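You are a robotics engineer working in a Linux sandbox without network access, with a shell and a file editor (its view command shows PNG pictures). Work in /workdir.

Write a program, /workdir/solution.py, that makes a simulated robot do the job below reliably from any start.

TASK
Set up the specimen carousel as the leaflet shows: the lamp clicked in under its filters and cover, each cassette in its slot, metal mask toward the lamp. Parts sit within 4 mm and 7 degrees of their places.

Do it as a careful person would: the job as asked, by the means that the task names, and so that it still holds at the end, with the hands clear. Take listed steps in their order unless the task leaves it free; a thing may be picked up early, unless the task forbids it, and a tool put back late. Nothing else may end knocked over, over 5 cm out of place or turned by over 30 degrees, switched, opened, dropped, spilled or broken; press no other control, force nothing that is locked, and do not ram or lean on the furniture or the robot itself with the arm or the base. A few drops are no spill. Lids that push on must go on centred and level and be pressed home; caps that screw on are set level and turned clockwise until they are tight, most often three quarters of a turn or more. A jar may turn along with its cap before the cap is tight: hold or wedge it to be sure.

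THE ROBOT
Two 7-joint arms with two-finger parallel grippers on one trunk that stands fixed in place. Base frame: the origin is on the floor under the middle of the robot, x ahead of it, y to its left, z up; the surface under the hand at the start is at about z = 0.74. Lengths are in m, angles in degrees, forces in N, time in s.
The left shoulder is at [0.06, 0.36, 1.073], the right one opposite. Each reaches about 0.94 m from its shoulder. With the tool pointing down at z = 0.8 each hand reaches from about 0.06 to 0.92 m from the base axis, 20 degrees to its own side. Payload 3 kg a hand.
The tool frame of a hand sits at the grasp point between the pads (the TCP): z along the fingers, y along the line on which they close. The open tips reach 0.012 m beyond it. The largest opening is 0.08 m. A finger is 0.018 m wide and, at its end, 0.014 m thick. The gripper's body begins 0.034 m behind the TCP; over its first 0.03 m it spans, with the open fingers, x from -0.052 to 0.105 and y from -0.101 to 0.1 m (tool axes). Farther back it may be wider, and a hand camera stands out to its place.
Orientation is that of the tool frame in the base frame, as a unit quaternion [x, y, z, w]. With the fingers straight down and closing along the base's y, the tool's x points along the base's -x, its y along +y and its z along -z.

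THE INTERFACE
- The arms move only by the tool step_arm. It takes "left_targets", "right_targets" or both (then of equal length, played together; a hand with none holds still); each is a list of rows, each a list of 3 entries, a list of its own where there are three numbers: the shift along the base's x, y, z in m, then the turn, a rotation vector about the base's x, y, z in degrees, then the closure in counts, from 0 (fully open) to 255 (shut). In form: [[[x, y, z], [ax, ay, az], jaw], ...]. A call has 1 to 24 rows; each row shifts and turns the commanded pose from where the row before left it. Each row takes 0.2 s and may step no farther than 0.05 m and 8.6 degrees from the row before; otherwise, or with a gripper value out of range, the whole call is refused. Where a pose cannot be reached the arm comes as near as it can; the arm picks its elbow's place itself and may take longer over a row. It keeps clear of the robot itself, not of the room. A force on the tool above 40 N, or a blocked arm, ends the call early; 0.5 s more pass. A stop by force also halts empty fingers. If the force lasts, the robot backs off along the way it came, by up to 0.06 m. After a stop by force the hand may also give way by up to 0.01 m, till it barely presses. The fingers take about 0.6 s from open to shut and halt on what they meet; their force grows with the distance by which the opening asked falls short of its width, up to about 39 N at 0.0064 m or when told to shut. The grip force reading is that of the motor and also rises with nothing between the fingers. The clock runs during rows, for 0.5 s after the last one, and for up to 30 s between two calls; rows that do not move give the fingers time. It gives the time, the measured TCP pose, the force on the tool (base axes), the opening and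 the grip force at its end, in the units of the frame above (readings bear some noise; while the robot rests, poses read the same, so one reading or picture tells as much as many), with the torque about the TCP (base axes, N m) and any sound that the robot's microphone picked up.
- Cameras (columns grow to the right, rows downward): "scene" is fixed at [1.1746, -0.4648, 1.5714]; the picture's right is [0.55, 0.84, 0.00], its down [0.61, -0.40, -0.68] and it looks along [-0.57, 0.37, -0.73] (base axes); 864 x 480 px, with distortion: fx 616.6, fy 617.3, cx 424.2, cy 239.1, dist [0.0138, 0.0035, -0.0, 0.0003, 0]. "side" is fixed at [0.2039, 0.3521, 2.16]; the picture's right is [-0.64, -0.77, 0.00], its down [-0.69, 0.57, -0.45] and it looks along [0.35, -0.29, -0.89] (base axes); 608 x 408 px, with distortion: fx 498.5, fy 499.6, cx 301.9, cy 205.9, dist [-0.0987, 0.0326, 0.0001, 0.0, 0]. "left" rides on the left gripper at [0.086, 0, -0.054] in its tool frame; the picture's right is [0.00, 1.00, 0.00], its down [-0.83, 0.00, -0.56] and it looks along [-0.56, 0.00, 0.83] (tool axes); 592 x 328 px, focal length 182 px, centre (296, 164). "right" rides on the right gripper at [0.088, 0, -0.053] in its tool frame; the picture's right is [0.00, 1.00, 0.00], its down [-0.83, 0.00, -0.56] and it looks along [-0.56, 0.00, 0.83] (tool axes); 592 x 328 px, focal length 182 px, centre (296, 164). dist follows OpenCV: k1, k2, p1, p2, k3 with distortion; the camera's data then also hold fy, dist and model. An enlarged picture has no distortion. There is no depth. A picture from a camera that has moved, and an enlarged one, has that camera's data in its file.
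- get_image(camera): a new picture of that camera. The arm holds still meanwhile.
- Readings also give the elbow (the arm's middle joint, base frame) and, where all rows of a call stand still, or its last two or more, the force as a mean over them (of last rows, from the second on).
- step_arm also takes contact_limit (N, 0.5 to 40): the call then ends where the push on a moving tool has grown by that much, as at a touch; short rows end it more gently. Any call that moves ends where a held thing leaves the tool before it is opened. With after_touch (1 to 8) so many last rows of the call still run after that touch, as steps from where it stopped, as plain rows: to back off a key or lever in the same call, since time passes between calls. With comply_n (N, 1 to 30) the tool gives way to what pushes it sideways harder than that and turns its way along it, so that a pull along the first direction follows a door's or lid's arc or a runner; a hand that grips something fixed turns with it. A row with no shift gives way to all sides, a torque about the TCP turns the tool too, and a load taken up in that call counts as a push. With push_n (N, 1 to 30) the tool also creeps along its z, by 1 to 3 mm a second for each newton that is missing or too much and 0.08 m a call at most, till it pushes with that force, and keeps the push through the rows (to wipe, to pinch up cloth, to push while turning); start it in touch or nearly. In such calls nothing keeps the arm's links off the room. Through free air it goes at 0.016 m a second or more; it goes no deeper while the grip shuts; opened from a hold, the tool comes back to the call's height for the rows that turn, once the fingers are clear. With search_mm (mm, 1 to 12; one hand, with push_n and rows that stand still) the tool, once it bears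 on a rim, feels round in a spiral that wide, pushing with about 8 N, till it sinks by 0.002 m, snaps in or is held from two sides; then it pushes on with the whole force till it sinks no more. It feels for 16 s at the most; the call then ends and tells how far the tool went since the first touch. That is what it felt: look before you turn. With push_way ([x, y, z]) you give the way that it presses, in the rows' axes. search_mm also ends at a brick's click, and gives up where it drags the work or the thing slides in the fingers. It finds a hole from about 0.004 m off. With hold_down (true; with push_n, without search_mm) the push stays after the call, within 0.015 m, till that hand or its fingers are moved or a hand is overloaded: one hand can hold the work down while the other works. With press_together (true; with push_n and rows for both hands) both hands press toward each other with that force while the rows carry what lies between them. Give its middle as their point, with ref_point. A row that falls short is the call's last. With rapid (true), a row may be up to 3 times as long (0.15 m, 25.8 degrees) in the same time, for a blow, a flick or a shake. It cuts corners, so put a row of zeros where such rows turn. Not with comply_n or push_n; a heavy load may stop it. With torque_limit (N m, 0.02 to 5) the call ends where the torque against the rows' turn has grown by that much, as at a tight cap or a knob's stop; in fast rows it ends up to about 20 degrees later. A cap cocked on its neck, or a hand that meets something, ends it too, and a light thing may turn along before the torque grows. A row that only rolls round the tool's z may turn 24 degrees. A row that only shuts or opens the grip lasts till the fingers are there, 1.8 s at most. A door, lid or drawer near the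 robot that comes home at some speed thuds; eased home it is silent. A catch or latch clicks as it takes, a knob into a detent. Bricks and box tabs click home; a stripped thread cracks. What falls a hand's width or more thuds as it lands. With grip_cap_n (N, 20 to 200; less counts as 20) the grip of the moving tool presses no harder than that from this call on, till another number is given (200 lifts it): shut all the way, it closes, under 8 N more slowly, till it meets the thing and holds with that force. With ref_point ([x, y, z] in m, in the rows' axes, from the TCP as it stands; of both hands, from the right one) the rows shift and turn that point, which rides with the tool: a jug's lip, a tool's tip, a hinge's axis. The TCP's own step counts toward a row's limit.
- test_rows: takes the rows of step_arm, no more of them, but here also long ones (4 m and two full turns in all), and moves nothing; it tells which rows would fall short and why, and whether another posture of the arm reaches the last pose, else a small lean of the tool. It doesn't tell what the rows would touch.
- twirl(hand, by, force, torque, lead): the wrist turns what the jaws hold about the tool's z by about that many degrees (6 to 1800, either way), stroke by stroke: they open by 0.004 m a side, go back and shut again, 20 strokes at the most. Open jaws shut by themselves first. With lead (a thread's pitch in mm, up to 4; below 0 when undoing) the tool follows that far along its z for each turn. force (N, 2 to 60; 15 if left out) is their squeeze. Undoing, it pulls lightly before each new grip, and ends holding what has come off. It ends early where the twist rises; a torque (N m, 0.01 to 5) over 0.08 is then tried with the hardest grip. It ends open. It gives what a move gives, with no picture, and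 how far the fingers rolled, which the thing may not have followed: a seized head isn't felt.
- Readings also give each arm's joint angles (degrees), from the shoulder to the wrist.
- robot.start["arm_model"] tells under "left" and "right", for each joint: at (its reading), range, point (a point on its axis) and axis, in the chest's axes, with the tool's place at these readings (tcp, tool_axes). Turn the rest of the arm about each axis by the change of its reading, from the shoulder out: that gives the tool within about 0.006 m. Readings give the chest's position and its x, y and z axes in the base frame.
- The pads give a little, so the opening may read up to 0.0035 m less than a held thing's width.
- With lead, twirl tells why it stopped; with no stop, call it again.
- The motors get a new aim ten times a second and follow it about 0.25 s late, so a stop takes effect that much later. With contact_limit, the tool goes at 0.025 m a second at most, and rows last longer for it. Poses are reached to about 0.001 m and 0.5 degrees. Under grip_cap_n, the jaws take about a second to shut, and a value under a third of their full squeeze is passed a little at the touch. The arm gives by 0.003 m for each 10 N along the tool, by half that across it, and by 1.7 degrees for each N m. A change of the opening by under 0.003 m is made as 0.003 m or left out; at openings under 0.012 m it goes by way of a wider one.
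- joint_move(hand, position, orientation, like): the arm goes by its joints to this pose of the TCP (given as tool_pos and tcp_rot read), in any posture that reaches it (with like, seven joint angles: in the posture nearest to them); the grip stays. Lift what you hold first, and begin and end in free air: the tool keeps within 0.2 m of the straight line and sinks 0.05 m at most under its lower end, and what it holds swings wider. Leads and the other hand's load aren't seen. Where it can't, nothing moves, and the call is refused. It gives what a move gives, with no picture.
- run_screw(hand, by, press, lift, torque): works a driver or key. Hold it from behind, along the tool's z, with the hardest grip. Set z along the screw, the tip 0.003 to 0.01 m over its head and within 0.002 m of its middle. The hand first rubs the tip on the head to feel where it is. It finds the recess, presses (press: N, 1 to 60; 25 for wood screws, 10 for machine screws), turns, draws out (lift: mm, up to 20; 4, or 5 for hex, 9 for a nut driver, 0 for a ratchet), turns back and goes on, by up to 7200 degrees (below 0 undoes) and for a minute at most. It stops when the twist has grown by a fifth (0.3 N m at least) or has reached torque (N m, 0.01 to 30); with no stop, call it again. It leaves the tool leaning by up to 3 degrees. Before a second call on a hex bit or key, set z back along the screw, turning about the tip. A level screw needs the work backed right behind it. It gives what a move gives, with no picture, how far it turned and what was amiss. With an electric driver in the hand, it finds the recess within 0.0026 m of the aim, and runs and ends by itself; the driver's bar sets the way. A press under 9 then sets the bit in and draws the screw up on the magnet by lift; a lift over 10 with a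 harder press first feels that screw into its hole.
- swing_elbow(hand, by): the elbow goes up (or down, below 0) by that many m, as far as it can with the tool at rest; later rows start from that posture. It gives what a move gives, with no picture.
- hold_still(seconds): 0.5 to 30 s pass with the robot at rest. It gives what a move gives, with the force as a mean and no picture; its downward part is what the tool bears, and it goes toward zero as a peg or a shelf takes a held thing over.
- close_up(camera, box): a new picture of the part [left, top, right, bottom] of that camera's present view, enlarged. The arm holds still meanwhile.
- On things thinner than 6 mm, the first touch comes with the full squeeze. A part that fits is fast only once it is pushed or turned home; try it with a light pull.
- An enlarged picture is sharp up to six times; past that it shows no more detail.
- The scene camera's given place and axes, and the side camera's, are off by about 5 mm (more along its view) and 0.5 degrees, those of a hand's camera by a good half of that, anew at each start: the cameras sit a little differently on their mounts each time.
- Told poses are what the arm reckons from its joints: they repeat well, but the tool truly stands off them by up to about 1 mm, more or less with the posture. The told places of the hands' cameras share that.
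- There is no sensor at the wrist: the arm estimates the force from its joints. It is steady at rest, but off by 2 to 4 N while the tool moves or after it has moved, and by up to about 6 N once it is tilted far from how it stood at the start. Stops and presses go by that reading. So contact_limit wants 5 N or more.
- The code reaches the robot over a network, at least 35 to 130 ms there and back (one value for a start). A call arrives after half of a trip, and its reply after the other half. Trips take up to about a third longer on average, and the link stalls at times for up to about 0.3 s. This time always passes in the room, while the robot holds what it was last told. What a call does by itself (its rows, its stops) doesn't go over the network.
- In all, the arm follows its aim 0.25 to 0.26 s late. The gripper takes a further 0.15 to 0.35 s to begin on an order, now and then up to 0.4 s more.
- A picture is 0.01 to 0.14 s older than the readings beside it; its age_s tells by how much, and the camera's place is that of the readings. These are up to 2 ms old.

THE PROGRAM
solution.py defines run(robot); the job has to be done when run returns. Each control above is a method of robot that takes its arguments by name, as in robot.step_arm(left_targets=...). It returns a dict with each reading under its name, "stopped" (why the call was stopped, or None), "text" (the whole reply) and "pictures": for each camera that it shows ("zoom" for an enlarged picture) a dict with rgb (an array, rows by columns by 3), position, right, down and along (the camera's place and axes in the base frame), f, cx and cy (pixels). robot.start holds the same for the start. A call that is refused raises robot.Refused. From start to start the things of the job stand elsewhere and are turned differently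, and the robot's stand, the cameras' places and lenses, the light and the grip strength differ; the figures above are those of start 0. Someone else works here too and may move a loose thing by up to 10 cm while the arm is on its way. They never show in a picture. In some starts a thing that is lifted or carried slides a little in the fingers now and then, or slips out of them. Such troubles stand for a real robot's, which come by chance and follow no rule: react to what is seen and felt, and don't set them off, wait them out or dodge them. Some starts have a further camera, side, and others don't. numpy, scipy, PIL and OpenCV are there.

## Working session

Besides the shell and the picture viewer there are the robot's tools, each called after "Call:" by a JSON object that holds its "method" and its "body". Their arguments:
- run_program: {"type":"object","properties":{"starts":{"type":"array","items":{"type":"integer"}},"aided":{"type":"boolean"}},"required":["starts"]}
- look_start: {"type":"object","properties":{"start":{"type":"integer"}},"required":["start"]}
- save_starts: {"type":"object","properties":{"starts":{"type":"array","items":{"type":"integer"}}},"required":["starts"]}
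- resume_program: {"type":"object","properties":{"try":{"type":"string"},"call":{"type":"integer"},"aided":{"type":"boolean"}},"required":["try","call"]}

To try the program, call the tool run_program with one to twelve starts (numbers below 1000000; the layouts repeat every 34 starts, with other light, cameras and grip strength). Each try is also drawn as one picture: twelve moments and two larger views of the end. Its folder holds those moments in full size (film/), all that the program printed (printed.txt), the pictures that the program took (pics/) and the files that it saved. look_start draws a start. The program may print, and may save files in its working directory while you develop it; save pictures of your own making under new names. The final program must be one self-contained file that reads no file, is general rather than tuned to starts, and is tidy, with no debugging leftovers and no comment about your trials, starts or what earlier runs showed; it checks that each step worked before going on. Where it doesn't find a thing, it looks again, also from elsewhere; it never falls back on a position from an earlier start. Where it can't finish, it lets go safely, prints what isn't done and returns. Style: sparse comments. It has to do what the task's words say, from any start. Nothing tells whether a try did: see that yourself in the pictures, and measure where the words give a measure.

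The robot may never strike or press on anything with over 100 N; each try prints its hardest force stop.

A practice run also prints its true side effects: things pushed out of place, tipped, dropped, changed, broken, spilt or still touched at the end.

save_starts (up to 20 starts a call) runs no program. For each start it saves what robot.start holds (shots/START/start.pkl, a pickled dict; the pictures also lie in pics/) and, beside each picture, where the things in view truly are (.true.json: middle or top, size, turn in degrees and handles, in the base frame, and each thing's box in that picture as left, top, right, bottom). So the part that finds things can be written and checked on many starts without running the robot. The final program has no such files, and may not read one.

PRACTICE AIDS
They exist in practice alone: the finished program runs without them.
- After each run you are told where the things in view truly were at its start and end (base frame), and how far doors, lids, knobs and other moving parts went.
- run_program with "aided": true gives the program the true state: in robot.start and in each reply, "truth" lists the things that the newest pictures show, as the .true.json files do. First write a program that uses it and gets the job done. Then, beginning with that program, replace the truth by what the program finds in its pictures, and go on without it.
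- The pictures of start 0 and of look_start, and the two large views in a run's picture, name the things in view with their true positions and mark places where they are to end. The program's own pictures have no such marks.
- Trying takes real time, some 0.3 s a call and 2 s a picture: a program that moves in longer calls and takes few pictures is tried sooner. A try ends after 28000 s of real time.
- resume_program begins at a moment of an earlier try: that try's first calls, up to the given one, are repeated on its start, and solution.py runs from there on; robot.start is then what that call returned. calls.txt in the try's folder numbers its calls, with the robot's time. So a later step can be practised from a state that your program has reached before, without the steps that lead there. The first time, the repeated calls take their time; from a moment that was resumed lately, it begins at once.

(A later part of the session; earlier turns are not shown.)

```bash
cd /workdir && cat src/g_job.py
```

```text
# ---------------------------------------------------------------- the job

# the leaflet: the cassettes counterclockwise from the red pointer, and the order in which they go in
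RING = ("black", "red", "green", "yellow", "purple", "orange", "blue", "pink", "teal")
ORDER = ("green", "red", "black", "orange", "purple", "yellow", "teal", "pink", "blue")
TRIES = 8


def blanket(height):
    return box((300, 1400), 1200, (0, height / MM))


class Job:
    def __init__(self, robot):
        self.arms = left, right = [Arm(robot, name) for name in ("left", "right")]
        left.other, right.other = right, left
        self.carousel = Part("carousel", carousel_shape())
        self.leaflet = Part("leaflet", leaflet_shape())
        self.rack = Part("rack", rack_shape())
        self.tower = [Part("lamp", lamp_shape(), pose(44 * MM * Z), 14, push=20),
                      Part("narrow filter", filter_shape("amber", 16.4, 95), pose(42 * MM * Z), 16),
                      Part("wide filter", filter_shape("sky", 25.5, 113), pose(34 * MM * Z), 9),
                      Part("cover", cover_shape(), pose(139 * MM * Z), 8)]
        self.cassettes = [Part(colour + " cassette", cassette_shape(colour),
                               SLOTS[RING.index(colour)] @ pose(34 * MM * Z) @ turn(Z, 180), 16) for colour in ORDER]
        self.parts = self.tower + self.cassettes
        self.things = [self.carousel, self.leaflet, self.rack] + self.parts
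        self.cloth, self.ground = join(), np.zeros((2, *GRID.shape[:2]))
        self.surveys = 0

    # ------------------------------------------------------------ getting about

    def loose(self, *but):
        held = [arm.held for arm in self.arms]
        return [part for part in self.parts if part.pose is not None and not part.seated and part not in [*held, *but]]

    def known(self, *but):
        return [thing for thing in self.things if thing.sure and thing not in but]

    def obstacles(self, *but):
        but = [arm.held for arm in self.arms] + list(but)
        return join(TABLE_TOP, *[thing.boxes for thing in self.things if thing not in but])

    def airspace(self):
        """What a hand keeps clear of on its way; it stays high until the tall things are found."""
        tall = self.carousel.sure and self.leaflet.pose is not None
        return join(self.obstacles(), blanket(TABLE + (0.04 if self.surveys and tall else 0.14 if tall else 0.28)))

    def go(self, arm, q):
        """Brings the arm to a posture, with the other arm out of the way unless that holds something."""
        if not arm.other.held:
            self.park(arm.other)
        if not self.travel(arm, q):
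            arm.shift(0.05 * Z)
            if not self.travel(arm, q):
                raise Trouble(f"no clear way for the {arm.name} arm")

    def travel(self, arm, q):
        if np.abs(q - arm.q).max() < 0.01:
            return True
        for count in (12, 50):
            route = arm.route(q, join(self.airspace(), arm.other.boxes()), count)
            if route is not None:
                for posture in route:
                    arm.swing_to(posture)
                return True
        return False

    def park(self, arm):
        rest = np.r_[arm.rest[:6], np.clip(arm.q[6], -1.2, 1.2)]
        if np.abs(rest - arm.q).max() > 0.1 and not self.travel(arm, rest):
            arm.shift(0.05 * Z)
            self.travel(arm, rest)

    def withdraw(self):
        """After a mishap: opens the empty hands and draws them back from whatever they are near."""
        for arm in self.arms:
            try:
                if arm.shut and not arm.held:
                    arm.release()
                if clearance(arm.boxes(), join(self.airspace(), arm.other.boxes()))[0] < 0.015:
                    arm.line(raised(arm.tool, 0.05) if arm.held else backed(arm.tool, 0.05), touch=15)
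            except Trouble as trouble:
                print(trouble)

    # ------------------------------------------------------------ looking

    def in_the_way(self, arm):
        return join(arm.tool @ hand_boxes(arm.opening), arm.other.boxes(rigid=hand_boxes(arm.other.opening)))

    def look(self, arm, *points):
        return arm.camera.shoot(np.vstack(points), self.in_the_way(arm))

    def face(self, arm, point, towards, tilt, distance, lift=20):
        """Brings the camera to look at a point from above; whether that could be done."""
        along = heading(towards) * np.sin(np.radians(tilt)) - Z * np.cos(np.radians(tilt))
        axes = aligned(along, -heading(towards)) @ turn(Y, lift)[:3, :3]
        tool = pose(point - distance * along - axes @ arm.camera.mount[:3, 3], axes)
        postures, cost = follow(arm, [tool[None]], hand_boxes(arm.opening), self.airspace(), 0.015)
        try:
            if np.isfinite(cost[0]):
                self.go(arm, postures[0, 0])
        except Trouble as trouble:
            print(trouble)
            return False
        return np.isfinite(cost[0])

    def ring(self, arm, centre, distance=0.46):
        """Pictures of the table from four sides; from other sides each time."""
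        turned = (37 * self.surveys + 45) % 90 - 45
        centre = np.r_[min(centre[0], 0.68), centre[1], TABLE + 0.01]
        return [arm.camera.panorama(self.in_the_way(arm)) for towards in (80, 0, -90, -180)
                if self.face(arm, centre, (towards + turned) * arm.side, 24, distance)]

    def rings(self):
        return [view for arm in self.arms if not arm.held for view in self.ring(arm, (0.63, 0.23 * arm.side))]

    def set_carousel(self, at):
        self.carousel.place(pose(np.r_[at[:2, 3], TABLE]) @ turn(Z, azimuth(at[:3, 0])))
        for part in self.parts:
            if part.seated:
                part.place(self.carousel.pose @ part.seat)

    def calibrate(self, views):
        """Finds how the cameras truly sit on the hands, from near views of the carousel."""
        views = list(views)
        for arm in self.arms[::-1]:
            for towards, tilt in ((-150, 30), (-45, 40), (60, 30)):
                if self.face(arm, self.carousel.middle, towards * arm.side, tilt, 0.25):
                    views.append(self.look(arm, self.carousel.middle + CUBE * (0.08, 0.08, 0.01)))
        self.set_carousel(Fit(self.carousel.shape, self.carousel.pose, views, join(), UPRIGHT,
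                              reaches=(7, 5, 4, 3, 2, 1.2, 0.8), cameras=[arm.camera for arm in self.arms]).pose)

    def begin(self):
        for arm in self.arms:
            arm.shift(Z * max(0, TABLE + 0.34 - arm.tool[2, 3]))
        views = []
        for self.surveys in range(3):
            views += self.rings()
            for arm in self.arms:
                arm.camera.balance([view for view in views if view.camera is arm.camera])
            self.seek([self.carousel, self.leaflet], views, rough)
            if self.carousel.sure and self.leaflet.sure:
                break
        self.surveys = 0
        if self.carousel.sure:
            self.calibrate(views)
            if self.leaflet.sure:
                self.leaflet.place(Fit(self.leaflet.shape, self.leaflet.pose, views, join(), UPRIGHT).pose)
            self.seek([self.leaflet], views)
            self.take_stock(views)

    def seek(self, things, views, least=possible):
        """Searches the views for those of the things whose place isn't known; the clearest are settled first."""
        for count, good in ((8000, certain), (24000, certain), (24000, likely), (8000, least)):
            for thing in things:
                if thing is self.rack:
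                    self.seek_rack(views, count)
                elif not thing.sure and (good is not possible or thing in self.parts):
                    fit = self.likeliest(thing, views, count, thing.ghosts if good is possible else ())
                    if fit and good(fit):
                        (self.set_carousel if thing is self.carousel else thing.place)(fit.pose)

    def likeliest(self, thing, views, count, ghosts):
        best = None
        for shape in thing.shape.guises:
            hints = join([] if thing.pose is None else thing.pose)
            if thing in self.cassettes and shape.upright and self.rack.sure:
                hints = join(hints, self.rack.pose @ RACK_STANDS)
            if not best or best.merit < 0.2:
                fit = Finder(shape, views, self.known()).anywhere(AREA, count, ghosts, hints)
                best = max(filter(None, (best, fit)), key=lambda fit: fit.merit, default=None)
        return best

    def seek_rack(self, views, count):
        """The rack is the blue tray among the cassettes."""
        middles = [part.middle for part in self.loose() if part in self.cassettes]
        if middles and not self.rack.sure:
            middle = np.median(middles, 0) if self.rack.pose is None else self.rack.middle
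            fit = Finder(self.rack.shape, views, self.known()).anywhere(around(middle, 0.2), count)
            if fit and fit.quality > 0.25:
                self.rack.place(fit.pose)

    def recheck(self, thing, views):
        """Follows a thing that may have shifted, if the views show it."""
        fit = Finder(thing.looks, views, self.known(thing)).near(thing.pose)
        if not borne_out(fit):
            thing.sure = thing.sure and fit.count <= 120 * len(views) ** 0.5
        elif len(views) > 1 or thing.off(fit.pose, 2 * MM if thing is self.rack else 3 * MM, 4):
            thing.place(fit.pose)

    def take_stock(self, views):
        colours = table_colours(views)
        self.ground = np.where(np.isnan(colours), self.ground, colours)
        self.cloth = cloth_boxes(self.ground[0])
        for thing in self.loose() + [self.rack]:
            if thing.sure:
                self.recheck(thing, views)
        held = [arm.held for arm in self.arms]
        order = [self.carousel] + self.cassettes[:-1] + self.tower + self.cassettes[-1:] + [self.rack]
        self.seek([thing for thing in order if thing not in held], views)
        self.surveys += 1

    def look_for(self, thing):
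        """Looks round where a thing was last, then over the whole table."""
        free = [arm for arm in self.arms if not arm.held]
        for arm in self.arms:
            if arm.held:
                self.park(arm)
        if thing.last_seen is not None:
            arm = max(free, key=lambda arm: arm.side * thing.last_seen[1])
            self.take_stock(self.ring(arm, thing.last_seen, 0.38))
        if not thing.sure:
            self.take_stock(self.rings())
        if not thing.sure:
            raise Trouble(f"the {thing.name} wasn't found")

    def sight(self, part, views):
        """Measures a part where it lies."""
        finder = Finder(part.looks, views, self.known(part))
        fit = finder.along(finder.near(part.pose), NEARBY)
        if not borne_out(fit) or fit.latest < 0.4 * fit.quality:
            part.sure = False
            part.ghosts.append(part.pose)
            raise Trouble(f"the {part.name} isn't where it was")
        part.place(fit.pose)

    def sight_load(self, arm, *views):
        """Measures how the hand holds its part, from its own view or the given ones; whether that could be done."""
        part = arm.held
        views = views or [self.look(arm, apply(part.pose, part.shape.corners))]
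        fit = Finder(part.shape, views, self.known(part)).in_hand(arm.tool @ arm.taken, arm.tool)
        seen = fit.quality > (0.08 if part is self.tower[-1] else 0.2)  # the fingers hide most of the cover
        if seen:
            part.place(pose(fit.slips.get(views[0], 0 * Z)) @ fit.pose)
            arm.grip = inverse(arm.tool) @ part.pose
            if len(views) > 1 or part.off(arm.tool @ arm.taken, 3 * MM, 3):
                arm.taken = arm.grip
        return seen

    def confirm_load(self, arm, *views):
        if not self.sight_load(arm, *views):
            arm.check(arm.pause())
            arm.held.sure = False
            raise Trouble(f"the {arm.held.name} can't be made out in the {arm.name} hand")

    def sight_carousel(self, arm, view):
        """The carousel's pose as this view has it."""
        known = self.known(self.carousel, *[part for part in self.parts if part.seated])
        finder = Finder(self.carousel.shape, [view], self.known(self.carousel))
        fit = finder.best([self.carousel.pose], LEVEL)
        if fit.quality < (0.3 if self.carousel.off(fit.pose, 2.5 * MM, 1.5) else 0.18):
            wide = arm.camera.panorama(self.in_the_way(arm))
            fit = Finder(self.carousel.shape, [wide], known).anywhere(around(self.carousel.middle, 0.22))
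            self.carousel.sure = False
            if fit and likely(fit):
                self.set_carousel(fit.pose)
            raise Trouble("the carousel isn't where it was")
        self.set_carousel(fit.pose)
        return fit.pose

    # ------------------------------------------------------------ picking up

    def seating_grips(self, arm, part):
        found = part.shape.grips[part.shape.grips["seats"]]
        found["cost"] += seat_tracks(arm, part, found["tool"], self.carousel.pose @ part.seat, self.obstacles(part))[2]
        return found

    def laying_grips(self, part):
        found = part.shape.grips
        found = found[angle((part.shape.laid[:, None] @ found["tool"])[..., :3, 2], -Z).min(0) < 35]
        return found[found["cost"] < found["cost"].min() + 1.2]

    def plan_pick(self, part, ends, fixed):
        """The best way to pick a part up, so that it gets into one of the arms' end grips:
        the cost, the arm, the grip, the room beside each finger and the postures; or None."""
        found, rooms = approachable(part, fixed, self.cloth)
        too_far = np.all([arm.chain.beyond(part.pose @ found["tool"]) for arm in self.arms], 0)
        best = np.argsort(found["cost"] - 10 * found["seats"] + 100 * too_far)[:250]
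        found, rooms = found[best], rooms[best]
        plans = []
        for arm in self.arms if len(found) else ():
            own, others = ends[arm], ends[arm.other]
            others = others[np.argsort(others["cost"])[:12]]
            same = np.abs(found["tool"][:, None] - own["tool"]).max((2, 3)) < 1e-6
            direct = np.where(same, own["cost"], np.inf).min(1)
            passed = HANDOVER + (crowding(found["tool"], others["tool"], found["width"].max()) + others["cost"]).min(1)
            cost = found["cost"] + np.minimum(DETOUR, np.minimum(direct, passed))
            tools = part.pose @ found["tool"]
            some = np.argsort(cost + 100 * arm.chain.beyond(tools))[:80]
            postures, strain = follow(arm, [tools[some], backed(tools[some])], join(), fixed, 5 * MM)
            cost = cost[some] + strain + travel(arm, postures[:, -1])
            k = cost.argmin()
            plans.append((cost[k], arm, found[some[k]], rooms[some[k]], postures[k]))
        return min((plan for plan in plans if np.isfinite(plan[0])), key=lambda plan: plan[0], default=None)

    def plan_nudge(self, part, ends, fixed, limit):
< truncated lines 298-528 >
...05, touch=23)
        finally:
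            helper.set_jaws(FULL_OPENING)
            helper.line(backed(helper.tool, 0.1))
        self.park(helper)
        return True

    # ------------------------------------------------------------ passing on and putting down

    def hand_over(self, giver, takes):
        """Passes the held part to the other hand; whether there was a way."""
        plan = meeting(giver, takes, self.airspace())
        if not plan:
            return False
        (grip, gives, gets), part, taker = plan, giver.held, giver.other
        self.go(giver, gives[0])
        taker.set_jaws(grip["width"] + 16 * MM)
        self.go(taker, gets[-1])
        for distance in (BACK, 0.03):
            tool = part.pose @ grip["tool"]
            if distance < BACK:
                taker.line(backed(tool, distance))
            corners = apply(part.pose, part.shape.corners)
            self.confirm_load(giver, self.look(taker, corners), self.look(giver, corners))
            if differ(tool, part.pose @ grip["tool"], 0.012, 12):
                raise Trouble(f"the {part.name} has shifted in the {giver.name} hand")
        tool = part.pose @ grip["tool"]
        taker.line(backed(tool, 0.016))
        taker.line(tool, step=0.004, touch=7)
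        for short in (0, 2 * MM, 3.5 * MM):
            if short:
                taker.line(backed(tool, short))
            if apart(backed(tool, short), taker.tool)[0] < 3 * MM and taker.grasp(grip["width"]):
                break
            taker.set_jaws(grip["width"] + 16 * MM)
        else:
            taker.line(backed(taker.tool))
            part.sure = False
            raise Trouble(f"the {taker.name} hand missed the {part.name}")
        giver.release(6 * MM)
        part.pose = backed(taker.tool, -short) @ inverse(grip["tool"])
        taker.hold(part)
        giver.line(backed(giver.tool), step=0.02)
        corners = apply(part.pose, part.shape.corners)
        self.sight_load(taker, self.look(taker, corners), self.look(giver, corners))
        return True

    def free_spots(self):
        """Bare places on the table, those in both arms' reach first."""
        spots = GRID[11:56:3, 20:-20:3].reshape(-1, 3)
        taken = np.vstack([GRID[self.ground[1] <= 0.5]] + [part.middle for part in self.loose()])
        spots = spots[size(spots[:, None, :2] - taken[:, :2]).min(1) > 0.075]
        room = clearance(pose(spots)[:, None] @ drum(75, (2, 150)), self.obstacles()[1:], 0.05)
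        order = np.argsort(size((spots - (0.42, 0, TABLE)) * (1.3, 1, 0)) - 2 * room)
        return spots[order][room[order] > 0][:60]

    def put_down(self, arm):
        """Puts the held part on a free place; whether there was one."""
        plan = resting_track(arm, self.free_spots(), join(self.obstacles(), self.seats(self.parts)))
        if not plan:
            return False
        (tool, postures), part, grip = plan, arm.held, arm.grip
        self.go(arm, postures[-1])
        if part.sure and self.sight_load(arm) and not differ(grip, arm.grip, 5 * MM, 6):
            arm.line(raised(tool, 0.02))
        if not arm.line(raised(tool, 0.005), step=0.004, touch=6)["stopped"]:
            arm.line(raised(tool, -0.008 if part.shape.is_round else 1.5 * MM), step=0.0012, touch=6)
        arm.release()
        part.place(part.pose)
        arm.line(backed(arm.tool, 0.02), step=0.01)
        arm.shift(0.06 * Z)
        self.sight(part, [self.look(arm, apply(part.pose, part.shape.corners))])
        return True

    # ------------------------------------------------------------ seating

    def line_up(self, arm, turned):
        """The tool's pose that puts the held part on its seat, from one picture of both."""
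        part = arm.held
        place = self.carousel.pose @ part.seat
        view = self.look(arm, apply(part.pose, part.shape.corners), apply(place, CUBE * (0.03, 0.03, 0)),
                         self.carousel.middle + CUBE * (0.04, 0.04, 0))
        self.confirm_load(arm, view)
        goal = self.sight_carousel(arm, view) @ part.seat @ turned @ inverse(arm.grip)
        if size((goal - arm.tool)[:2, 3]) > 0.02 or apart(goal, arm.tool)[1] > 8:
            raise Trouble(f"the {part.name} has shifted in the hand")
        return goal

    def seat(self, arm):
        """Sets the held part in its place; whether the arm reaches it with this grip."""
        part = arm.held
        (turned,), (postures,), (cost,) = seat_tracks(arm, part, inverse(arm.grip)[None],
                                                      self.carousel.pose @ part.seat, self.obstacles())
        if not np.isfinite(cost) or angle(arm.grip[:3, 2], -Z) > 40:
            return False
        self.go(arm, postures[-1])
        goal = self.line_up(arm, turned)
        hover = (arm.tool - goal)[2, 3]
        arm.line(raised(goal, hover))
        try:
            arm.line(raised(goal, part.mouth + 7 * MM), step=0.005, touch=9)
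            for height in (5, 4):
                goal = self.line_up(arm, turned)
                arm.line(raised(goal, part.mouth + height * MM), touch=9)
            self.press_home(arm, goal)
        except Trouble:
            if arm.held:
                arm.shift(Z * (hover - (arm.tool - goal)[2, 3]), step=0.01)
            raise
        self.leave(arm, turned)
        return True

    def leave(self, arm, turned):
        """Lets go of a part on its seat, and sets it upright again if it comes to lean."""
        part, found = arm.held, arm.held.shape.grips
        grip = found[np.abs(found["tool"] @ arm.grip - np.eye(4)).sum((1, 2)).argmin()]
        for again in (True, True, False):
            place = self.carousel.pose @ part.seat
            goal = place @ turned @ inverse(arm.grip)
            if size((goal - arm.tool)[:2, 3]) > 0.7 * MM and part in self.cassettes:
                arm.line(raised(goal, (arm.tool - goal)[2, 3]), step=0.002, touch=8)
            arm.release()
            arm.line(backed(arm.tool, 0.02), step=0.007)
            arm.shift(0.04 * Z)
            view = self.inspect(arm, part)
            if not (again and self.leans(part)):
                break
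            self.close_on(arm, part, grip, [view])
        self.settle(part)

    def leans(self, part):
        place = self.carousel.pose @ part.seat
        return (part in self.cassettes and part.sure and part.off(place, 2.7 * MM, 3.5)
                and not part.off(place, 5.5 * MM, 7))

    def press_home(self, arm, goal):
        part = arm.held

        def to_go():
            return (arm.tool - goal)[2, 3]

        def press(force):
            return arm.line(raised(goal, -(4 + 0.7 * force) * MM), step=0.002, touch=force)["text"]

        sounds = press(part.push)
        if to_go() > 0.4 * part.mouth:
            part.misses.append(goal)
            if len(part.misses) % 2:
                raise Trouble(f"the {part.name} didn't go in")
            reply = arm.pause(4, push_n=part.push + 3, search_mm=4, push_way=[0, 0, -1])
            arm.check(reply)
            sounds += reply["text"]
        if to_go() > 0.4 * part.mouth:
            part.sure = len(part.misses) % 4 > 0
            raise Trouble(f"the {part.name} didn't go home")
        if part is self.tower[0] and "heard" not in sounds and "heard" not in press(32):
            raise Trouble(f"the {part.name} didn't click in")

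    def gauge(self, part, views):
        """Measures how a part stands on its seat."""
        place = self.carousel.pose @ part.seat
        part.place(place)
        finder = Finder(part.looks, views, self.known(part))
        fit = finder.best(place @ turn(Y, np.array([0, -3, 3])), SEATED, place) if part in self.cassettes else None
        if not fit or fit.quality < 0.33:
            other = finder.near(place)
            fit = fit if fit and fit.quality > other.quality - 0.05 else other
        part.place(fit.pose)
        part.sure = fit.quality > 0.2

    def inspect(self, arm, part):
        """Looks at a part on its seat from near by; gives the view."""
        place = self.carousel.pose @ part.seat
        view = self.look(arm, apply(place, part.shape.corners), self.carousel.middle + CUBE * (0.05, 0.05, 0))
        part.place(place)
        self.sight_carousel(arm, view)
        self.gauge(part, [view])
        return view

    def settle(self, part):
        """Counts a part as seated once it is seen in its place."""
        part.seated = False
        if not part.sure or part.off(self.carousel.pose @ part.seat, 3.8 * MM, 6):
            part.sure = False
            self.look_for(part)
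            if part.off(self.carousel.pose @ part.seat, 3.8 * MM, 6):
                raise Trouble(f"the {part.name} doesn't sit right")
        part.place(self.carousel.pose @ part.seat)
        part.seated = True

    def straighten(self, part):
        """Takes a cassette that leans in its slot by the tab, and sets it upright."""
        plans = []
        for arm in self.arms:
            found = part.shape.grips[part.shape.grips["seats"]]
            turned, postures, cost = seat_tracks(arm, part, found["tool"], self.carousel.pose @ part.seat,
                                                 self.obstacles(part))
            k = (cost + found["cost"]).argmin()
            plans.append((cost[k] + found["cost"][k], arm, found[k], turned[k], postures[k, -1]))
        cost, arm, grip, turned, posture = min(plans, key=lambda plan: plan[0])
        if np.isfinite(cost):
            arm.set_jaws(grip["width"] + 9 * MM)
            self.go(arm, posture)
            part.seated = False
            view = self.inspect(arm, part)
            if not self.leans(part):
                return self.settle(part)
            self.close_on(arm, part, grip, [view])
            self.leave(arm, turned)

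    def review(self):
        """Looks the carousel over from above, and sees to the parts that no longer stand as they were left."""
        top, views = self.carousel.middle + 0.1 * Z, []
        for arm, towards in itertools.product(self.arms, (-150, -90, -30, 60)):
            if len(views) < 2 * (1 + self.arms.index(arm)) and self.face(arm, top, towards * arm.side, 18, 0.22):
                views.append(self.look(arm, top + CUBE * (0.09, 0.09, 0.02),
                                       self.carousel.middle + CUBE * (0.07, 0.07, 0)))
        if not views:
            return
        self.sight_carousel(arm, views[-1])
        doubted = []
        for part in [part for part in self.cassettes + self.tower[-1:] if part.seated]:
            self.gauge(part, views)
            if not part.sure or part.off(self.carousel.pose @ part.seat, 3 * MM, 4):
                doubted.append(part)
            part.place(self.carousel.pose @ part.seat)
        for part in doubted:
            part.sure = part in self.cassettes
            self.attempt(self.straighten if part.sure else self.settle, part)

    # ------------------------------------------------------------ the whole

    def move(self, part, waiting=()):
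        """Brings a part to its seat, or aside if other parts are waiting for it to be out of their way."""
        if not self.carousel.sure:
            self.look_for(self.carousel)
        laying = self.laying_grips(part)
        ends = {arm: laying if waiting else self.seating_grips(arm, part) for arm in self.arms}
        if not any(arm.held is part for arm in self.arms):
            if not part.sure:
                self.look_for(part)
            self.pick(part, ends, list(waiting))
        for _ in range(4):
            arm, = [arm for arm in self.arms if arm.held is part]
            if not waiting and self.seat(arm):
                return
            if not waiting and self.hand_over(arm, ends[arm.other]):
                continue
            if self.put_down(arm):
                return
            if not self.hand_over(arm, laying):
                break
        raise Trouble(f"no way on with the {part.name}")

    def let_go(self, keep=None):
        """Puts down what the hands hold."""
        for arm in self.arms:
            if arm.held and not (arm.held is keep and keep.sure):
                self.move(arm.held, [self.carousel])

    def seats(self, parts):
        return join(*[self.carousel.pose @ part.seat @ part.shape.boxes for part in parts])

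    def make_room(self):
        """Puts aside the parts that would be hard to get at by their turn, when the carousel has filled."""
        for part in self.loose():
            ahead = [other for other in self.parts[:self.parts.index(part)] if not other.seated]
            if ahead and part.sure and not part.stuck and (part.vetted is None or part.off(part.vetted, 8 * MM, 8)):
                bare, ends = self.obstacles(*self.loose()), dict.fromkeys(self.arms, self.laying_grips(part))
                now, then = [(self.plan_pick(part, ends, fixed) or [30])[0]
                             for fixed in (bare, join(bare, self.seats(ahead)))]
                if then > min(max(now + 1, 4), 9) and (then > now or size(part.middle - self.carousel.middle) < 0.3):
                    self.move(part, [self.carousel])
                else:
                    part.vetted = part.pose

    def attempt(self, step, *arguments):
        try:
            step(*arguments)
        except Trouble as trouble:
            print(trouble)
            self.withdraw()

    def fetch(self, part, tidy):
        self.let_go(keep=part)
        if tidy and not any(arm.held for arm in self.arms):
            self.make_room()
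        self.move(part)

    def install(self, part):
        for arm in self.arms:
            arm.chain.shunned.clear()
        for tried in range(TRIES):
            if not part.seated and not part.stuck:
                self.attempt(self.fetch, part, tried < 3)

    def work(self):
        self.begin()
        for _ in range(3):
            missing = [part for part in self.parts if not part.seated and not part.stuck]
            if self.carousel.pose is None or not missing:
                break
            for part in missing:
                if part not in self.tower or all(other.seated for other in self.tower[:self.tower.index(part)]):
                    self.install(part)
            self.attempt(self.let_go)
            self.attempt(self.review)

    def set_free(self, arm):
        """Empties a hand, if need be by lowering its load right where it is, and takes it out of the way."""
        if arm.held:
            arm.shift(Z * (TABLE - arm.tool[2, 3]), step=0.005, touch=6)
            arm.release()
            arm.line(backed(arm.tool), touch=15)
        self.park(arm)

    def finish(self):
        self.attempt(self.let_go)
        for arm in self.arms:
            self.attempt(self.set_free, arm)
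        missing = [part.name for part in self.parts if not part.seated]
        print("Not done: " + ", ".join(missing) if missing else "The carousel is set up.")


def run(robot):
    job = Job(robot)
    job.attempt(job.work)
    job.finish()
```

View /workdir/runs/034_start93/film.png

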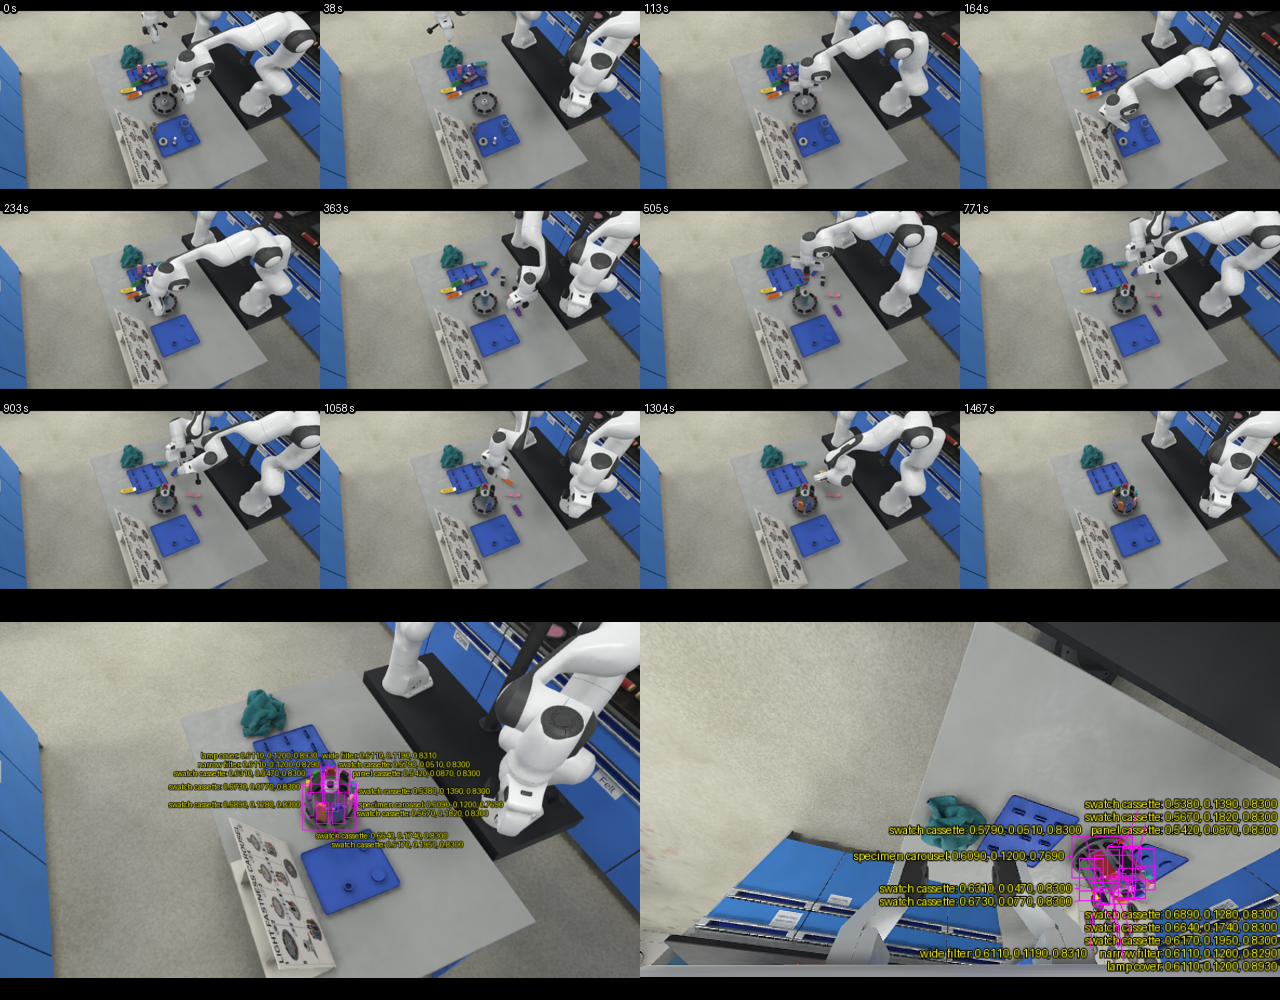

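```bash
cd /workdir && sed -n 296,532p src/g_job.py
```

```text
    def plan_nudge(self, part, ends, fixed, limit):
        """The best push that brings the cost of a pick under a limit: the arm, its track and the part's; or None."""
        plan = None
        for kind, point, way, length, lays in nudges(part, fixed):
            pushed = Part(part.name, part.shape).place(lays[-1])
            tracks = [(*pushing_track(arm, part, point, way, length, fixed, self.cloth), arm) for arm in self.arms]
            cost, tools, posture, arm = min(tracks, key=lambda track: track[0])
            cost = NUDGE + cost / 2 + 10 * length + 3 * self.by_cloth(pushed.boxes, 0)
            cost += sum(setback for tried, setback in part.pushes if tried == kind)
            pick = cost < limit and self.plan_pick(pushed, ends, fixed)
            if pick and pick[0] + cost < limit:
                limit, plan = pick[0] + cost, (kind, arm, posture, tools, lays)
        return plan

    def blocker(self, part, ends, waiting):
        """A loose part that lies on this one or keeps the hands from it; or None."""
        others = [other for other in self.loose(part, *waiting) if not other.stuck]
        on_top = [other for other in others if covers(other, part)]
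        if on_top:
            return max(on_top, key=lambda other: other.middle[2])
        plan = self.plan_pick(part, ends, self.obstacles(part))
        if plan and plan[0] < 7:
            return None
        free = self.plan_pick(part, ends, self.obstacles(part, *others))
        if not free or plan and plan[0] < free[0] + 4:
            return None
        tool = part.pose @ free[2]["tool"]
        hand = join(tool, backed(tool, 0.03), backed(tool))[:, None] @ hand_boxes(free[2]["width"] + 2 * free[3])
        return min(others, key=lambda other: clearance(hand, other.boxes).min())

    def examine(self, arm, part, doubted):
        """Measures a part and its neighbours from near by; gives the view, unless all had to be looked for anew."""
        wide = self.look(arm, part.middle + CUBE * (0.11, 0.11, 0.01))
        views = [self.look(arm, apply(part.pose, part.shape.corners), part.middle + CUBE * 0.03)]
        self.sight(part, views)
        neighbours = [other for other in self.loose(part) + [self.rack] if other.sure
                      and size((other.middle - part.middle)[:2]) < 0.06 + other.shape.radius]
        for other in neighbours:
            self.recheck(other, [wide])
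        if all(other.sure or other in doubted for other in neighbours):
            return views
        doubted += neighbours
        self.take_stock(self.ring(arm, part.middle, 0.38))
        return []

    def nudge(self, part, ends, waiting, limit):
        """Pushes a lying cassette to where the fingers get at it better, or puts aside what hinders that;
        whether there was a way."""
        if part not in self.cassettes or abs(part.pose[2, 0]) < 0.6 or len(part.pushes) >= 6:
            return False
        others = self.loose(part, *waiting)
        for fixed in (self.obstacles(part), self.obstacles(part, *others))[:1 + bool(others)]:
            plan = self.plan_nudge(part, ends, fixed, limit)
            if plan:
                break
        else:
            return False
        (kind, arm, posture, tools, lays), before = plan, part.pose
        swept = join(join(tools, raised(tools, 0.04))[:, None] @ hand_boxes(0), lays[5:, None] @ part.shape.boxes)
        hindrance = min(others, key=lambda other: clearance(swept[None], other.boxes)[0], default=None)
        if len(fixed) < len(self.obstacles(part)) and clearance(swept[None], hindrance.boxes)[0] < 0:
            self.move(hindrance, waiting + [part])
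            return True
        self.go(arm, posture)
        if self.examine(arm, part, []) and not part.off(before, 4 * MM, 6):
            part.pushes.append((kind, 1.5))
            rack = self.rack.pose
            self.push(arm, part.pose @ inverse(before) @ tools)
            part.place(lays[-1])
            part.sure, part.misses, part.ghosts = False, [], []
            self.look_for(part)
            if rack is not None and self.rack.off(rack, 8 * MM, 4):
                part.pushes[-1] = kind, np.inf
        return True

    def push(self, arm, tools):
        start, end = tools[0], pose((tools[-1] - tools[0])[:3, 3] * (1, 1, 0))
        arm.set_jaws(0)
        arm.line(raised(start, 0.025), touch=10, must=True)
        if arm.line(start, step=0.004, touch=6)["stopped"]:
            arm.shift(0.7 * MM * Z)
        if (arm.tool - start)[2, 3] < 3 * MM:
            arm.line(end @ arm.tool, step=0.005, touch=8)
            arm.shift(-3 * MM * unit(end[:3, 3]), touch=8)
        arm.shift(0.06 * Z)
        arm.set_jaws(0.04)

    def pick(self, part, ends, waiting):
        """Picks a part up, having put aside what is in the way."""
        views, doubted, pushable = [], [], True
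        for _ in range(20):
            blocker = self.blocker(part, ends, waiting)
            if blocker:
                self.move(blocker, waiting + [part])
                views = []
                continue
            plan = self.plan_pick(part, ends, self.obstacles(part))
            if pushable and (not plan or views and plan[2]["cost"] > AWKWARD):
                pushable = self.nudge(part, ends, waiting, plan[0] if plan else np.inf)
                if pushable:
                    views = []
                    continue
            if not plan:
                part.sure = False
                raise Trouble(f"no hand gets at the {part.name}")
            _, arm, grip, room, postures = plan
            gap, tilt = apart(backed(part.pose @ grip["tool"]), arm.tool)
            arm.set_jaws(grip["width"] + 2 * room)
            if views and views[-1].camera is arm.camera and gap < 0.03 and tilt < 20:
                break
            self.go(arm, postures[-1])
            views = self.examine(arm, part, doubted)
        else:
            raise Trouble(f"the {part.name} doesn't come free")
        self.close_on(arm, part, grip, views)
        self.lift_out(arm)

    def close_on(self, arm, part, grip, views):
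        if differ(backed(part.pose @ grip["tool"]), arm.tool, 4 * MM, 3):
            arm.line(backed(part.pose @ grip["tool"]))
        arm.line(backed(part.pose @ grip["tool"], 0.03), touch=10, must=True)
        before = part.pose
        self.sight(part, views[-1:] + [self.look(arm, apply(part.pose, part.shape.corners))])
        if part.off(before, 6 * MM, 8):
            raise Trouble(f"the {part.name} has shifted")
        tool = part.pose @ grip["tool"]
        arm.line(backed(tool, 0.024))
        if arm.line(tool, step=0.004, touch=7)["stopped"]:
            arm.line(backed(arm.tool, 0.7 * MM))
        if (tool - arm.tool)[:3, 3] @ tool[:3, 2] > grip["spare"] + 0.5 * MM or not arm.grasp(grip["width"]):
            part.misses.append(tool)
            part.sure = len(part.misses) % 3 > 0
            raise Trouble(f"the fingers missed the {part.name}")
        arm.hold(part)

    def lift_out(self, arm):
        part, lay = arm.held, arm.held.pose
        if self.between_holders(part):
            self.ease_out(arm)
        elif not part.stands:
            rise, slide = way_out(arm, join(self.obstacles(), self.cloth))
            if slide.any():
                arm.shift(rise, step=0.005)
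                arm.shift(slide, step=0.005, touch=10)
        arm.shift(0.025 * (part.pose[:3, 2] if part.stands else Z), step=0.006)
        arm.shift(0.045 * Z, step=0.015)
        if self.by_cloth(lay @ part.shape.boxes, 0.012):
            self.untangle(arm, lay)
        self.sight_load(arm)

    def between_holders(self, part):
        """Whether a cassette lies flat between two of the rack's holders, whose gap is a little less than its width."""
        if part not in self.cassettes or self.rack.pose is None:
            return False
        local = inverse(self.rack.pose) @ part.pose
        x, _, z = apply(local, np.outer([0.02, 0.098], Z)).T
        return (np.abs(np.abs(x) - 37.5 * MM).max() < 4 * MM and z.min() < 0.019 and abs(local[2, 1]) < 0.15
                and abs(apply(local, part.shape.middle)[1]) < 0.135)

    def ease_out(self, arm):
        """Lifts a cassette a little, and gives it up if the rack comes along."""
        part, before = arm.held, arm.tool
        arm.shift(0.015 * Z, step=0.004)
        view = self.look(arm, part.middle + CUBE * (0.07, 0.07, 0))
        finder = Finder(self.rack.shape, [view], self.known(self.rack))
        lifted, left = (finder.best([raised(self.rack.pose, height)], NEARBY).quality for height in (0.013, 0))
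        if lifted > left:
            arm.line(before, step=0.004, touch=8)
            arm.release()
            part.stuck = True
            raise Trouble(f"the {part.name} is wedged in the rack")

    def by_cloth(self, boxes, gap):
        return clearance(raised(boxes, 0.015)[None], self.cloth, 0.05)[0] < gap

    def trails_cloth(self, arm):
        """Whether the other hand, looking from the side, sees cloth hang from the held part."""
        corners = apply(arm.held.pose, arm.held.shape.corners)
        below = np.r_[corners[:, :2].mean(0), corners[:, 2].min() - 0.02]
        towards = azimuth(below - (0.45, -0.15 * arm.side, 0))
        if not any(self.face(arm.other, below, towards + by, 75, distance, 34)
                   for distance in (0.45, 0.6) for by in (0, 25, -25)):
            return False
        view = self.look(arm.other, below + CUBE * (0.1, 0.1, 0.05))
        across = below + np.arange(-0.08, 0.08, MM)[:, None] * view.pose[:3, 0]
        colours = view.colours(view.project(across + np.array([[[0.008]], [[-0.008]]]) * Z))
        return ((MATCH[PAINT["teal"], colour_codes(colours)] > 0.5).sum(1) > 6).all()

    def untangle(self, arm, lay):
        """Cloth can catch on a part that lay in it. It is taken off over its own place, the caught end down."""
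        part, before = arm.held, arm.tool
        arm.shift(0.11 * Z)
        if not self.trails_cloth(arm):
            return
        heap = np.average(self.cloth[:, :3, 3], 0, self.cloth[:, 1, 1])
        near, far = sorted([0 * Z, part.shape.height * Z], key=lambda end: size(apply(lay, end) - heap))
        end, way = apply(part.pose, near), unit(part.pose[:3, :3] @ (near - far))
        spot = np.r_[(apply(lay, near) + 0.045 * unit(heap - apply(lay, near)))[:2], TABLE + 0.08]
        tools = pose(spot) @ turn(unit(np.cross(Z, way)), np.arange(45, -1, -15)) @ pose(-end) @ arm.tool
        _, cost = follow(arm, [tools, raised(tools, 0.15)], join(), self.obstacles(), MM)
        low = tools[np.isfinite(cost).argmax()] if np.isfinite(cost).any() else before
        for other in self.loose():
            other.sure = other.sure and not self.by_cloth(other.boxes, 0.03)
        for stray in (0, 0.04, 0.08, 0.08, 0.12, 0.12):
            if not self.strip(arm, low, near, stray):
                arm.line(low)
                arm.shake(0.22)
            arm.line(raised(low, 0.11))
            if not self.trails_cloth(arm):
                return
        arm.line(raised(low, -0.03), touch=8)
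        arm.release()
        part.stuck = True
        raise Trouble(f"the {part.name} is caught in the cloth")

    def strip(self, arm, low, end, stray):
        """The other hand holds the cloth that hangs from an end of the held part, while that is drawn out of it;
        whether there was a way."""
        helper, plan = arm.other, stripping_track(arm, low, end, stray, self.airspace())
        if not plan:
            return False
        hang, pull, tool, posture = plan
        arm.line(hang)
        helper.set_jaws(FULL_OPENING)
        try:
            self.go(helper, posture)
        except Trouble:
            return False
        helper.line(tool, step=0.015, touch=10)
        helper.set_jaws(0)
        try:
            arm.shift(pull, step=0.005, touch=23)
        finally:
            helper.set_jaws(FULL_OPENING)
            helper.line(backed(helper.tool, 0.1))
        self.park(helper)
```

```bash
cd /workdir && wc -l runs/034_start93/calls.txt && grep -n -i "46 N\|stopped" runs/034_start93/calls.txt | cut -c1-220 | head -30; sed -n 1,5p runs/034_start93/calls.txt | cut -c1-250; ls runs/034_start93/pics | wc -l
```

```text
1184 runs/034_start93/calls.txt
1 5.4 s step_arm
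2 6.2 s step_arm
3 8.2 s joint_move
4 11.2 s joint_move
5 11.3 s get_image
956
```

```bash
cd /workdir && cat src/b_arm.py
```

```text
# ---------------------------------------------------------------- the arms

FULL_OPENING = 0.08
TIP = 12 * MM
PALM = join(box(20, 103, (-100, -34)), box((-52, -28), 16, (-88, -44)), box((71, 110), 13, (-88, -49)),
            box((25, 85), 6, (-98, -70)))
WRIST = join(box(50, 50, (-275, -100)), turn(Z, 45) @ box(95, 45, (-150, -100)))
TABLE_TOP = box((100, 1400), 1200, (0, 1000 * TABLE))


def fingers(opening, stroke=0):
    y = opening / 2 / MM
    one = join(box(9, (y - stroke / MM, y + 14.2), (-5, 12)), box(10, (y + 9, y + 21), (-14, -5)),
               box(10.5, (y + 13, y + 27), (-34, -14)))
    return join(one, turn(Z, 180) @ one)


def hand_boxes(opening):
    return join(fingers(opening), PALM)


class Chain:
    """Kinematics of one arm."""

    def __init__(self, model, chest):
        self.zero = np.radians(model["at"])
        self.low, self.high = np.radians(np.array(model["range"]) + [6, -6]).T
        self.low[3] = np.radians(38)
        self.points = apply(chest, model["point"])
        self.axes = unit(np.array(model["axis"]) @ chest[:3, :3].T)
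        self.tool = chest @ pose(model["tcp"], aligned(model["tool_axes"][2], model["tool_axes"][0]))
        self.skew = np.array([np.cross(np.eye(3), a) for a in self.axes])
        self.shunned = []

    def forward(self, q):
        """Tool poses, and the points and axes of the joints, for postures q (n, 7)."""
        R, shift = np.eye(3)[None], np.zeros((1, 3))
        points, axes = np.empty((2, len(q), 7, 3))
        for j, K in enumerate(self.skew):
            points[:, j], axes[:, j] = R @ self.points[j] + shift, R @ self.axes[j]
            a = (q[:, j] - self.zero[j])[:, None, None]
            R = R @ (np.eye(3) + np.sin(a) * K + (1 - np.cos(a)) * (K @ K))
            shift = points[:, j] - R @ self.points[j]
        return pose(shift, R) @ self.tool, points, axes

    def solve(self, goals, near=None):
        """Postures for the tool poses, and which of them reach. With near, they follow on from those."""
        if near is None:
            q = np.radians([0., 10, 0, 115, 0, 55, 0])[None].repeat(len(goals), 0)
            q[:, 0] = np.radians(azimuth(goals[:, :3, 3] - 0.2 * goals[:, :3, 2] - self.points[0])) * self.axes[0, 2]
        else:
            q = np.array(np.broadcast_to(near, (len(goals), 7)))
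        free = np.ones_like(q)
        middle = (self.low[6] + self.high[6]) / 2
        for step in range(0 if near is None else 22, 40):
            tool, points, axes = self.forward(q)
            D = goals[:, :3, :3] @ np.swapaxes(tool[:, :3, :3], 1, 2)
            axis = (D - np.swapaxes(D, 1, 2))[:, [2, 0, 1], [1, 2, 0]]
            swing = unit(axis) * np.arctan2(size(axis), np.trace(D, axis1=1, axis2=2) - 1)[:, None]
            error = np.c_[goals[:, :3, 3] - tool[:, :3, 3], 0.3 * swing]
            if step == 0:
                q[:, 6] = (swing * axes[:, 6]).sum(1)
                continue
            J = np.concatenate([np.cross(axes, tool[:, None, :3, 3] - points), 0.3 * axes], 2)
            Jw = J * free[..., None]
            pull = -q * [0, 0, 0.4, 0, 0.05, 0, 0] * free * (step < 22)
            gain = np.linalg.solve(np.swapaxes(J, 1, 2) @ Jw + 2e-4 * np.eye(6),
                                   (error - (J * pull[..., None]).sum(1))[..., None])
            move = pull + (Jw @ gain)[..., 0]
            q = q + move / np.maximum(1, np.abs(move).max(1, keepdims=True) / 0.35)
            wrapped = (q[:, 6] - middle + np.pi) % (2 * np.pi) + middle - np.pi
            free = np.where((q < self.low) | (q > self.high), 0.01, 1.0)
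            q = np.clip(q, self.low, self.high)
            if step < 14:
                q[:, 6], free[:, 6] = wrapped, 1
        return q, size(error) < 0.4 * MM

    def beyond(self, tools):
        """Which tool poses put the wrist too far from the shoulder."""
        ways = self.points[1] - tools[:, :3, 3] + 0.207 * tools[:, :3, 2]
        along = (ways * tools[:, :3, 2]).sum(1)
        return np.hypot(along, size(np.cross(ways, tools[:, :3, 2])) - 0.088) > 0.717

    def strain(self, q):
        """Grows near the joints' limits, a straight elbow, an elbow swung far out, and postures that have failed."""
        room = np.degrees(np.minimum(q - self.low, self.high - q))
        return ((np.maximum(0, 1 - room / 15) ** 2).sum(-1) + 0.5 * q[..., 2] ** 2
                + sum(2 * np.exp(-size((q - failed) / 0.3) ** 2) for failed in self.shunned))

    def limbs(self, q):
        tool, points, axes = self.forward(q)

        def limb(a, b, across, half):
            axes_ = aligned(b - a, across)
            extent = np.stack(np.broadcast_arrays(*half, size(b - a) / 2 + 0.055), -1)
            return pose((a + b) / 2, axes_ * extent[:, None])[:, None]

        return np.concatenate([tool[:, None] @ WRIST,
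                               limb(points[:, 1], points[:, 3], axes[:, 3], (0.09, 0.07)),
                               limb(points[:, 3], points[:, 5], axes[:, 5], (0.09, 0.06)),
                               limb(points[:, 5], tool[:, :3, 3] - 0.207 * tool[:, :3, 2], axes[:, 5], (0.06, 0.06))],
                              1)


class Arm:
    """One arm with its gripper: its readings, its moves, and what it holds."""

    def __init__(self, robot, name):
        self.robot, self.name = robot, name
        self.side = 1 if name == "left" else -1
        start = robot.start
        x, _, z = start["chest axes"]
        self.chain = Chain(start["arm_model"][name], pose(start["chest position"], aligned(z, x)))
        self.rest = self.chain.solve(pose([[0.36, 0.5 * self.side, 1.16]], aligned(-Z, -X)))[0][0]
        self.jaw, self.shut = 0, False
        self.other = self.held = self.grip = self.taken = self.width = None
        self.read(start)
        self.camera = Camera(robot, name, self)

    def read(self, reply):
        self.tool = pose(reply[self.name + "_tool_pos"], Rotation.from_quat(reply[self.name + "_tcp_rot"]).as_matrix())
        self.q = np.radians(reply[self.name + "_joint angles"])
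        self.opening = reply[self.name + "_opening"]
        if self.held:
            self.held.pose = self.tool @ self.grip

    def hold(self, part):
        self.held, self.width = part, self.opening
        self.grip = self.taken = inverse(self.tool) @ part.pose

    def boxes(self, q=None, rigid=None):
        """The boxes of the arm and of what rides on its tool (the hand and its load), for each of the postures q."""
        q = self.q[None] if q is None else q
        if rigid is None:
            rigid = join(hand_boxes(self.opening), self.grip @ self.held.shape.boxes if self.held else [])
        return np.concatenate([self.chain.forward(q)[0][:, None] @ rigid, self.chain.limbs(q)], 1)

    def route(self, goal, fixed, count=12, margin=0.02):
        """Postures that lead to the goal by moves that are straight in the joints and stay clear; or None."""
        ends = np.array([self.q, goal])
        tools = self.chain.forward(ends)[0]
        lifts = [pose(Z * up + X * back) @ tools for up, back in ((0.06, 0), (0.12, -0.03), (0.22, -0.08))]
        above, reached = self.chain.solve(join(*lifts), np.tile(ends, (3, 1)))
        rests = self.rest[None].repeat(2, 0)
        rests[:, 6] = ends[:, 6]
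        between = self.q + RANDOM.random((count, 7)) * (goal - self.q)
        between[:, 1] -= 0.5 * RANDOM.random(count)
        nodes = np.concatenate([ends, above[reached], rests, between])
        room = np.minimum(margin, 0.7 * clearance(self.boxes(ends), fixed))

        def free(a, b):
            share = np.linspace(0, 1, int(np.abs(nodes[a] - nodes[b]).max() / 0.04) + 3)[:, None]
            q = nodes[a] + share * (nodes[b] - nodes[a])
            path = self.chain.forward(q)[0][:, :3, 3]
            bulge = size(path - path[0] - share * (path[-1] - path[0])).max()
            if bulge > 0.18 or path[:, 2].min() < path[[0, -1], 2].min() - 0.04:
                return False
            needed = np.minimum(margin, (room + 0.1 * size(path[:, None] - tools[:, :3, 3])).min(1))
            return (clearance(self.boxes(q), fixed) >= needed)[1:].all()

        def cost(a, b):
            return 0 if a == b else 0.7 + np.abs(nodes[a] - nodes[b]).max()

        queue, done = [(0, 0, [0])], set()
        while queue:
            _, spent, trail = heapq.heappop(queue)
            here = trail[-1]
            if here in done or (here and not free(trail[-2], here)):
                continue
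            if here == 1:
                return nodes[trail[1:]]
            done.add(here)
            for k in set(range(len(nodes))) - done:
                heapq.heappush(queue, (spent + cost(here, k) + cost(k, 1), spent + cost(here, k), trail + [k]))
        return None

    def call(self, control, **arguments):
        try:
            reply = control(**arguments)
        except self.robot.Refused as refusal:
            raise Trouble(f"the {self.name} arm refused a move: {refusal}")
        self.other.read(reply)
        self.read(reply)
        return reply

    def play(self, rows, **options):
        return self.call(self.robot.step_arm, **{self.name + "_targets": rows}, **options)

    def pause(self, rows=1, **options):
        return self.play([[[0, 0, 0], [0, 0, 0], self.jaw]] * rows, **options)

    def check(self, reply, goal=None):
        """Raises Trouble if the load is gone or the tool didn't get to its goal."""
        if self.held and reply["stopped"] and goal is not None:
            self.pause(3)
        if self.held and abs(self.opening - self.width) > max(4 * MM, 0.15 * self.width):
            part, self.held = self.held, None
            part.lose()
            raise Trouble(f"the {part.name} slipped out of the {self.name} hand")
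        if goal is not None and differ(goal, self.tool, 8 * MM, 4):
            self.chain.shunned.append(self.chain.solve(goal[None], self.q)[0][0])
            raise Trouble(f"the {self.name} arm fell short: {reply['stopped'] or 'out of reach'}")

    def through(self, tools, **options):
        """Plays the rows that lead through these poses, of which the first is the present one."""
        shifts = np.diff(tools[:, :3, 3], axis=0)
        swings = Rotation.from_matrix((tools[1:] @ inverse(tools[:-1]))[:, :3, :3]).as_rotvec(degrees=True)
        rows = [[shift, swing, self.jaw] for shift, swing in zip(shifts.tolist(), swings.tolist())]
        for done in range(0, len(rows), 24):
            reply = self.play(rows[done:done + 24], **options)
            if reply["stopped"]:
                break
        return reply

    def line(self, goal, step=0.03, touch=None, must=None):
        """Moves the tool straight to a pose. With touch (N) it ends at a contact, which is no Trouble unless it must
        get there."""
        for _ in range(2):
            shift, swing = (goal - self.tool)[:3, 3], untwist(goal @ inverse(self.tool))[3:]
            share = np.linspace(0, 1, int(max(size(shift) / step, np.degrees(size(swing)) / 7)) + 2)[:, None]
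            tools = pose(self.tool[:3, 3] + share * shift, spin(share * swing) @ self.tool[:3, :3])
            reply = self.through(tools, **({"contact_limit": touch} if touch else {}))
            if touch or reply["stopped"] or not differ(goal, self.tool, 3 * MM, 2):
                break
        self.check(reply, goal if must or not touch else None)
        return reply

    def shift(self, by, **options):
        return self.line(pose(by) @ self.tool, **options)

    def shake(self, stroke):
        count = int(np.ceil(stroke / 0.149))
        rows = [[[0, 0, way * stroke / count], [0, 0, 0], self.jaw] for way in [1] * count + [-1] * count]
        self.check(self.play(rows * (12 // count), rapid=True))

    def swing_to(self, q):
        """Goes to a posture by the joints; where that is refused, by rows along the same way."""
        goal = self.chain.forward(q[None])[0][0]
        try:
            reply = self.call(self.robot.joint_move, hand=self.name, position=goal[:3, 3].tolist(),
                              orientation=Rotation.from_matrix(goal[:3, :3]).as_quat().tolist(),
                              like=np.degrees(q).tolist())
        except Trouble:
            path = self.chain.forward(np.linspace(self.q, q, 41))[0][:, :3, 3]
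            count = int(max(np.abs(q - self.q).sum() / 0.14, 40 * size(np.diff(path, axis=0)).max() / 0.035)) + 2
            reply = self.through(self.chain.forward(np.linspace(self.q, q, count))[0])
        self.check(reply, goal)

    def set_jaws(self, opening):
        jaw = int(np.clip(round(255 * (1 - opening / FULL_OPENING)), 0, 255))
        self.shut = False
        if jaw != self.jaw or abs(self.opening - opening) > 3 * MM:
            self.jaw = jaw
            self.pause()

    def grasp(self, width):
        """Shuts the fingers as far as their full force needs; whether they met something of that width."""
        self.set_jaws(width - 11 * MM if width > 24 * MM else 0)
        self.shut = True
        return -4 * MM < self.opening - width < 3 * MM

    def release(self, room=4 * MM):
        self.held = None
        self.set_jaws(self.opening + 2 * room + MM)
```

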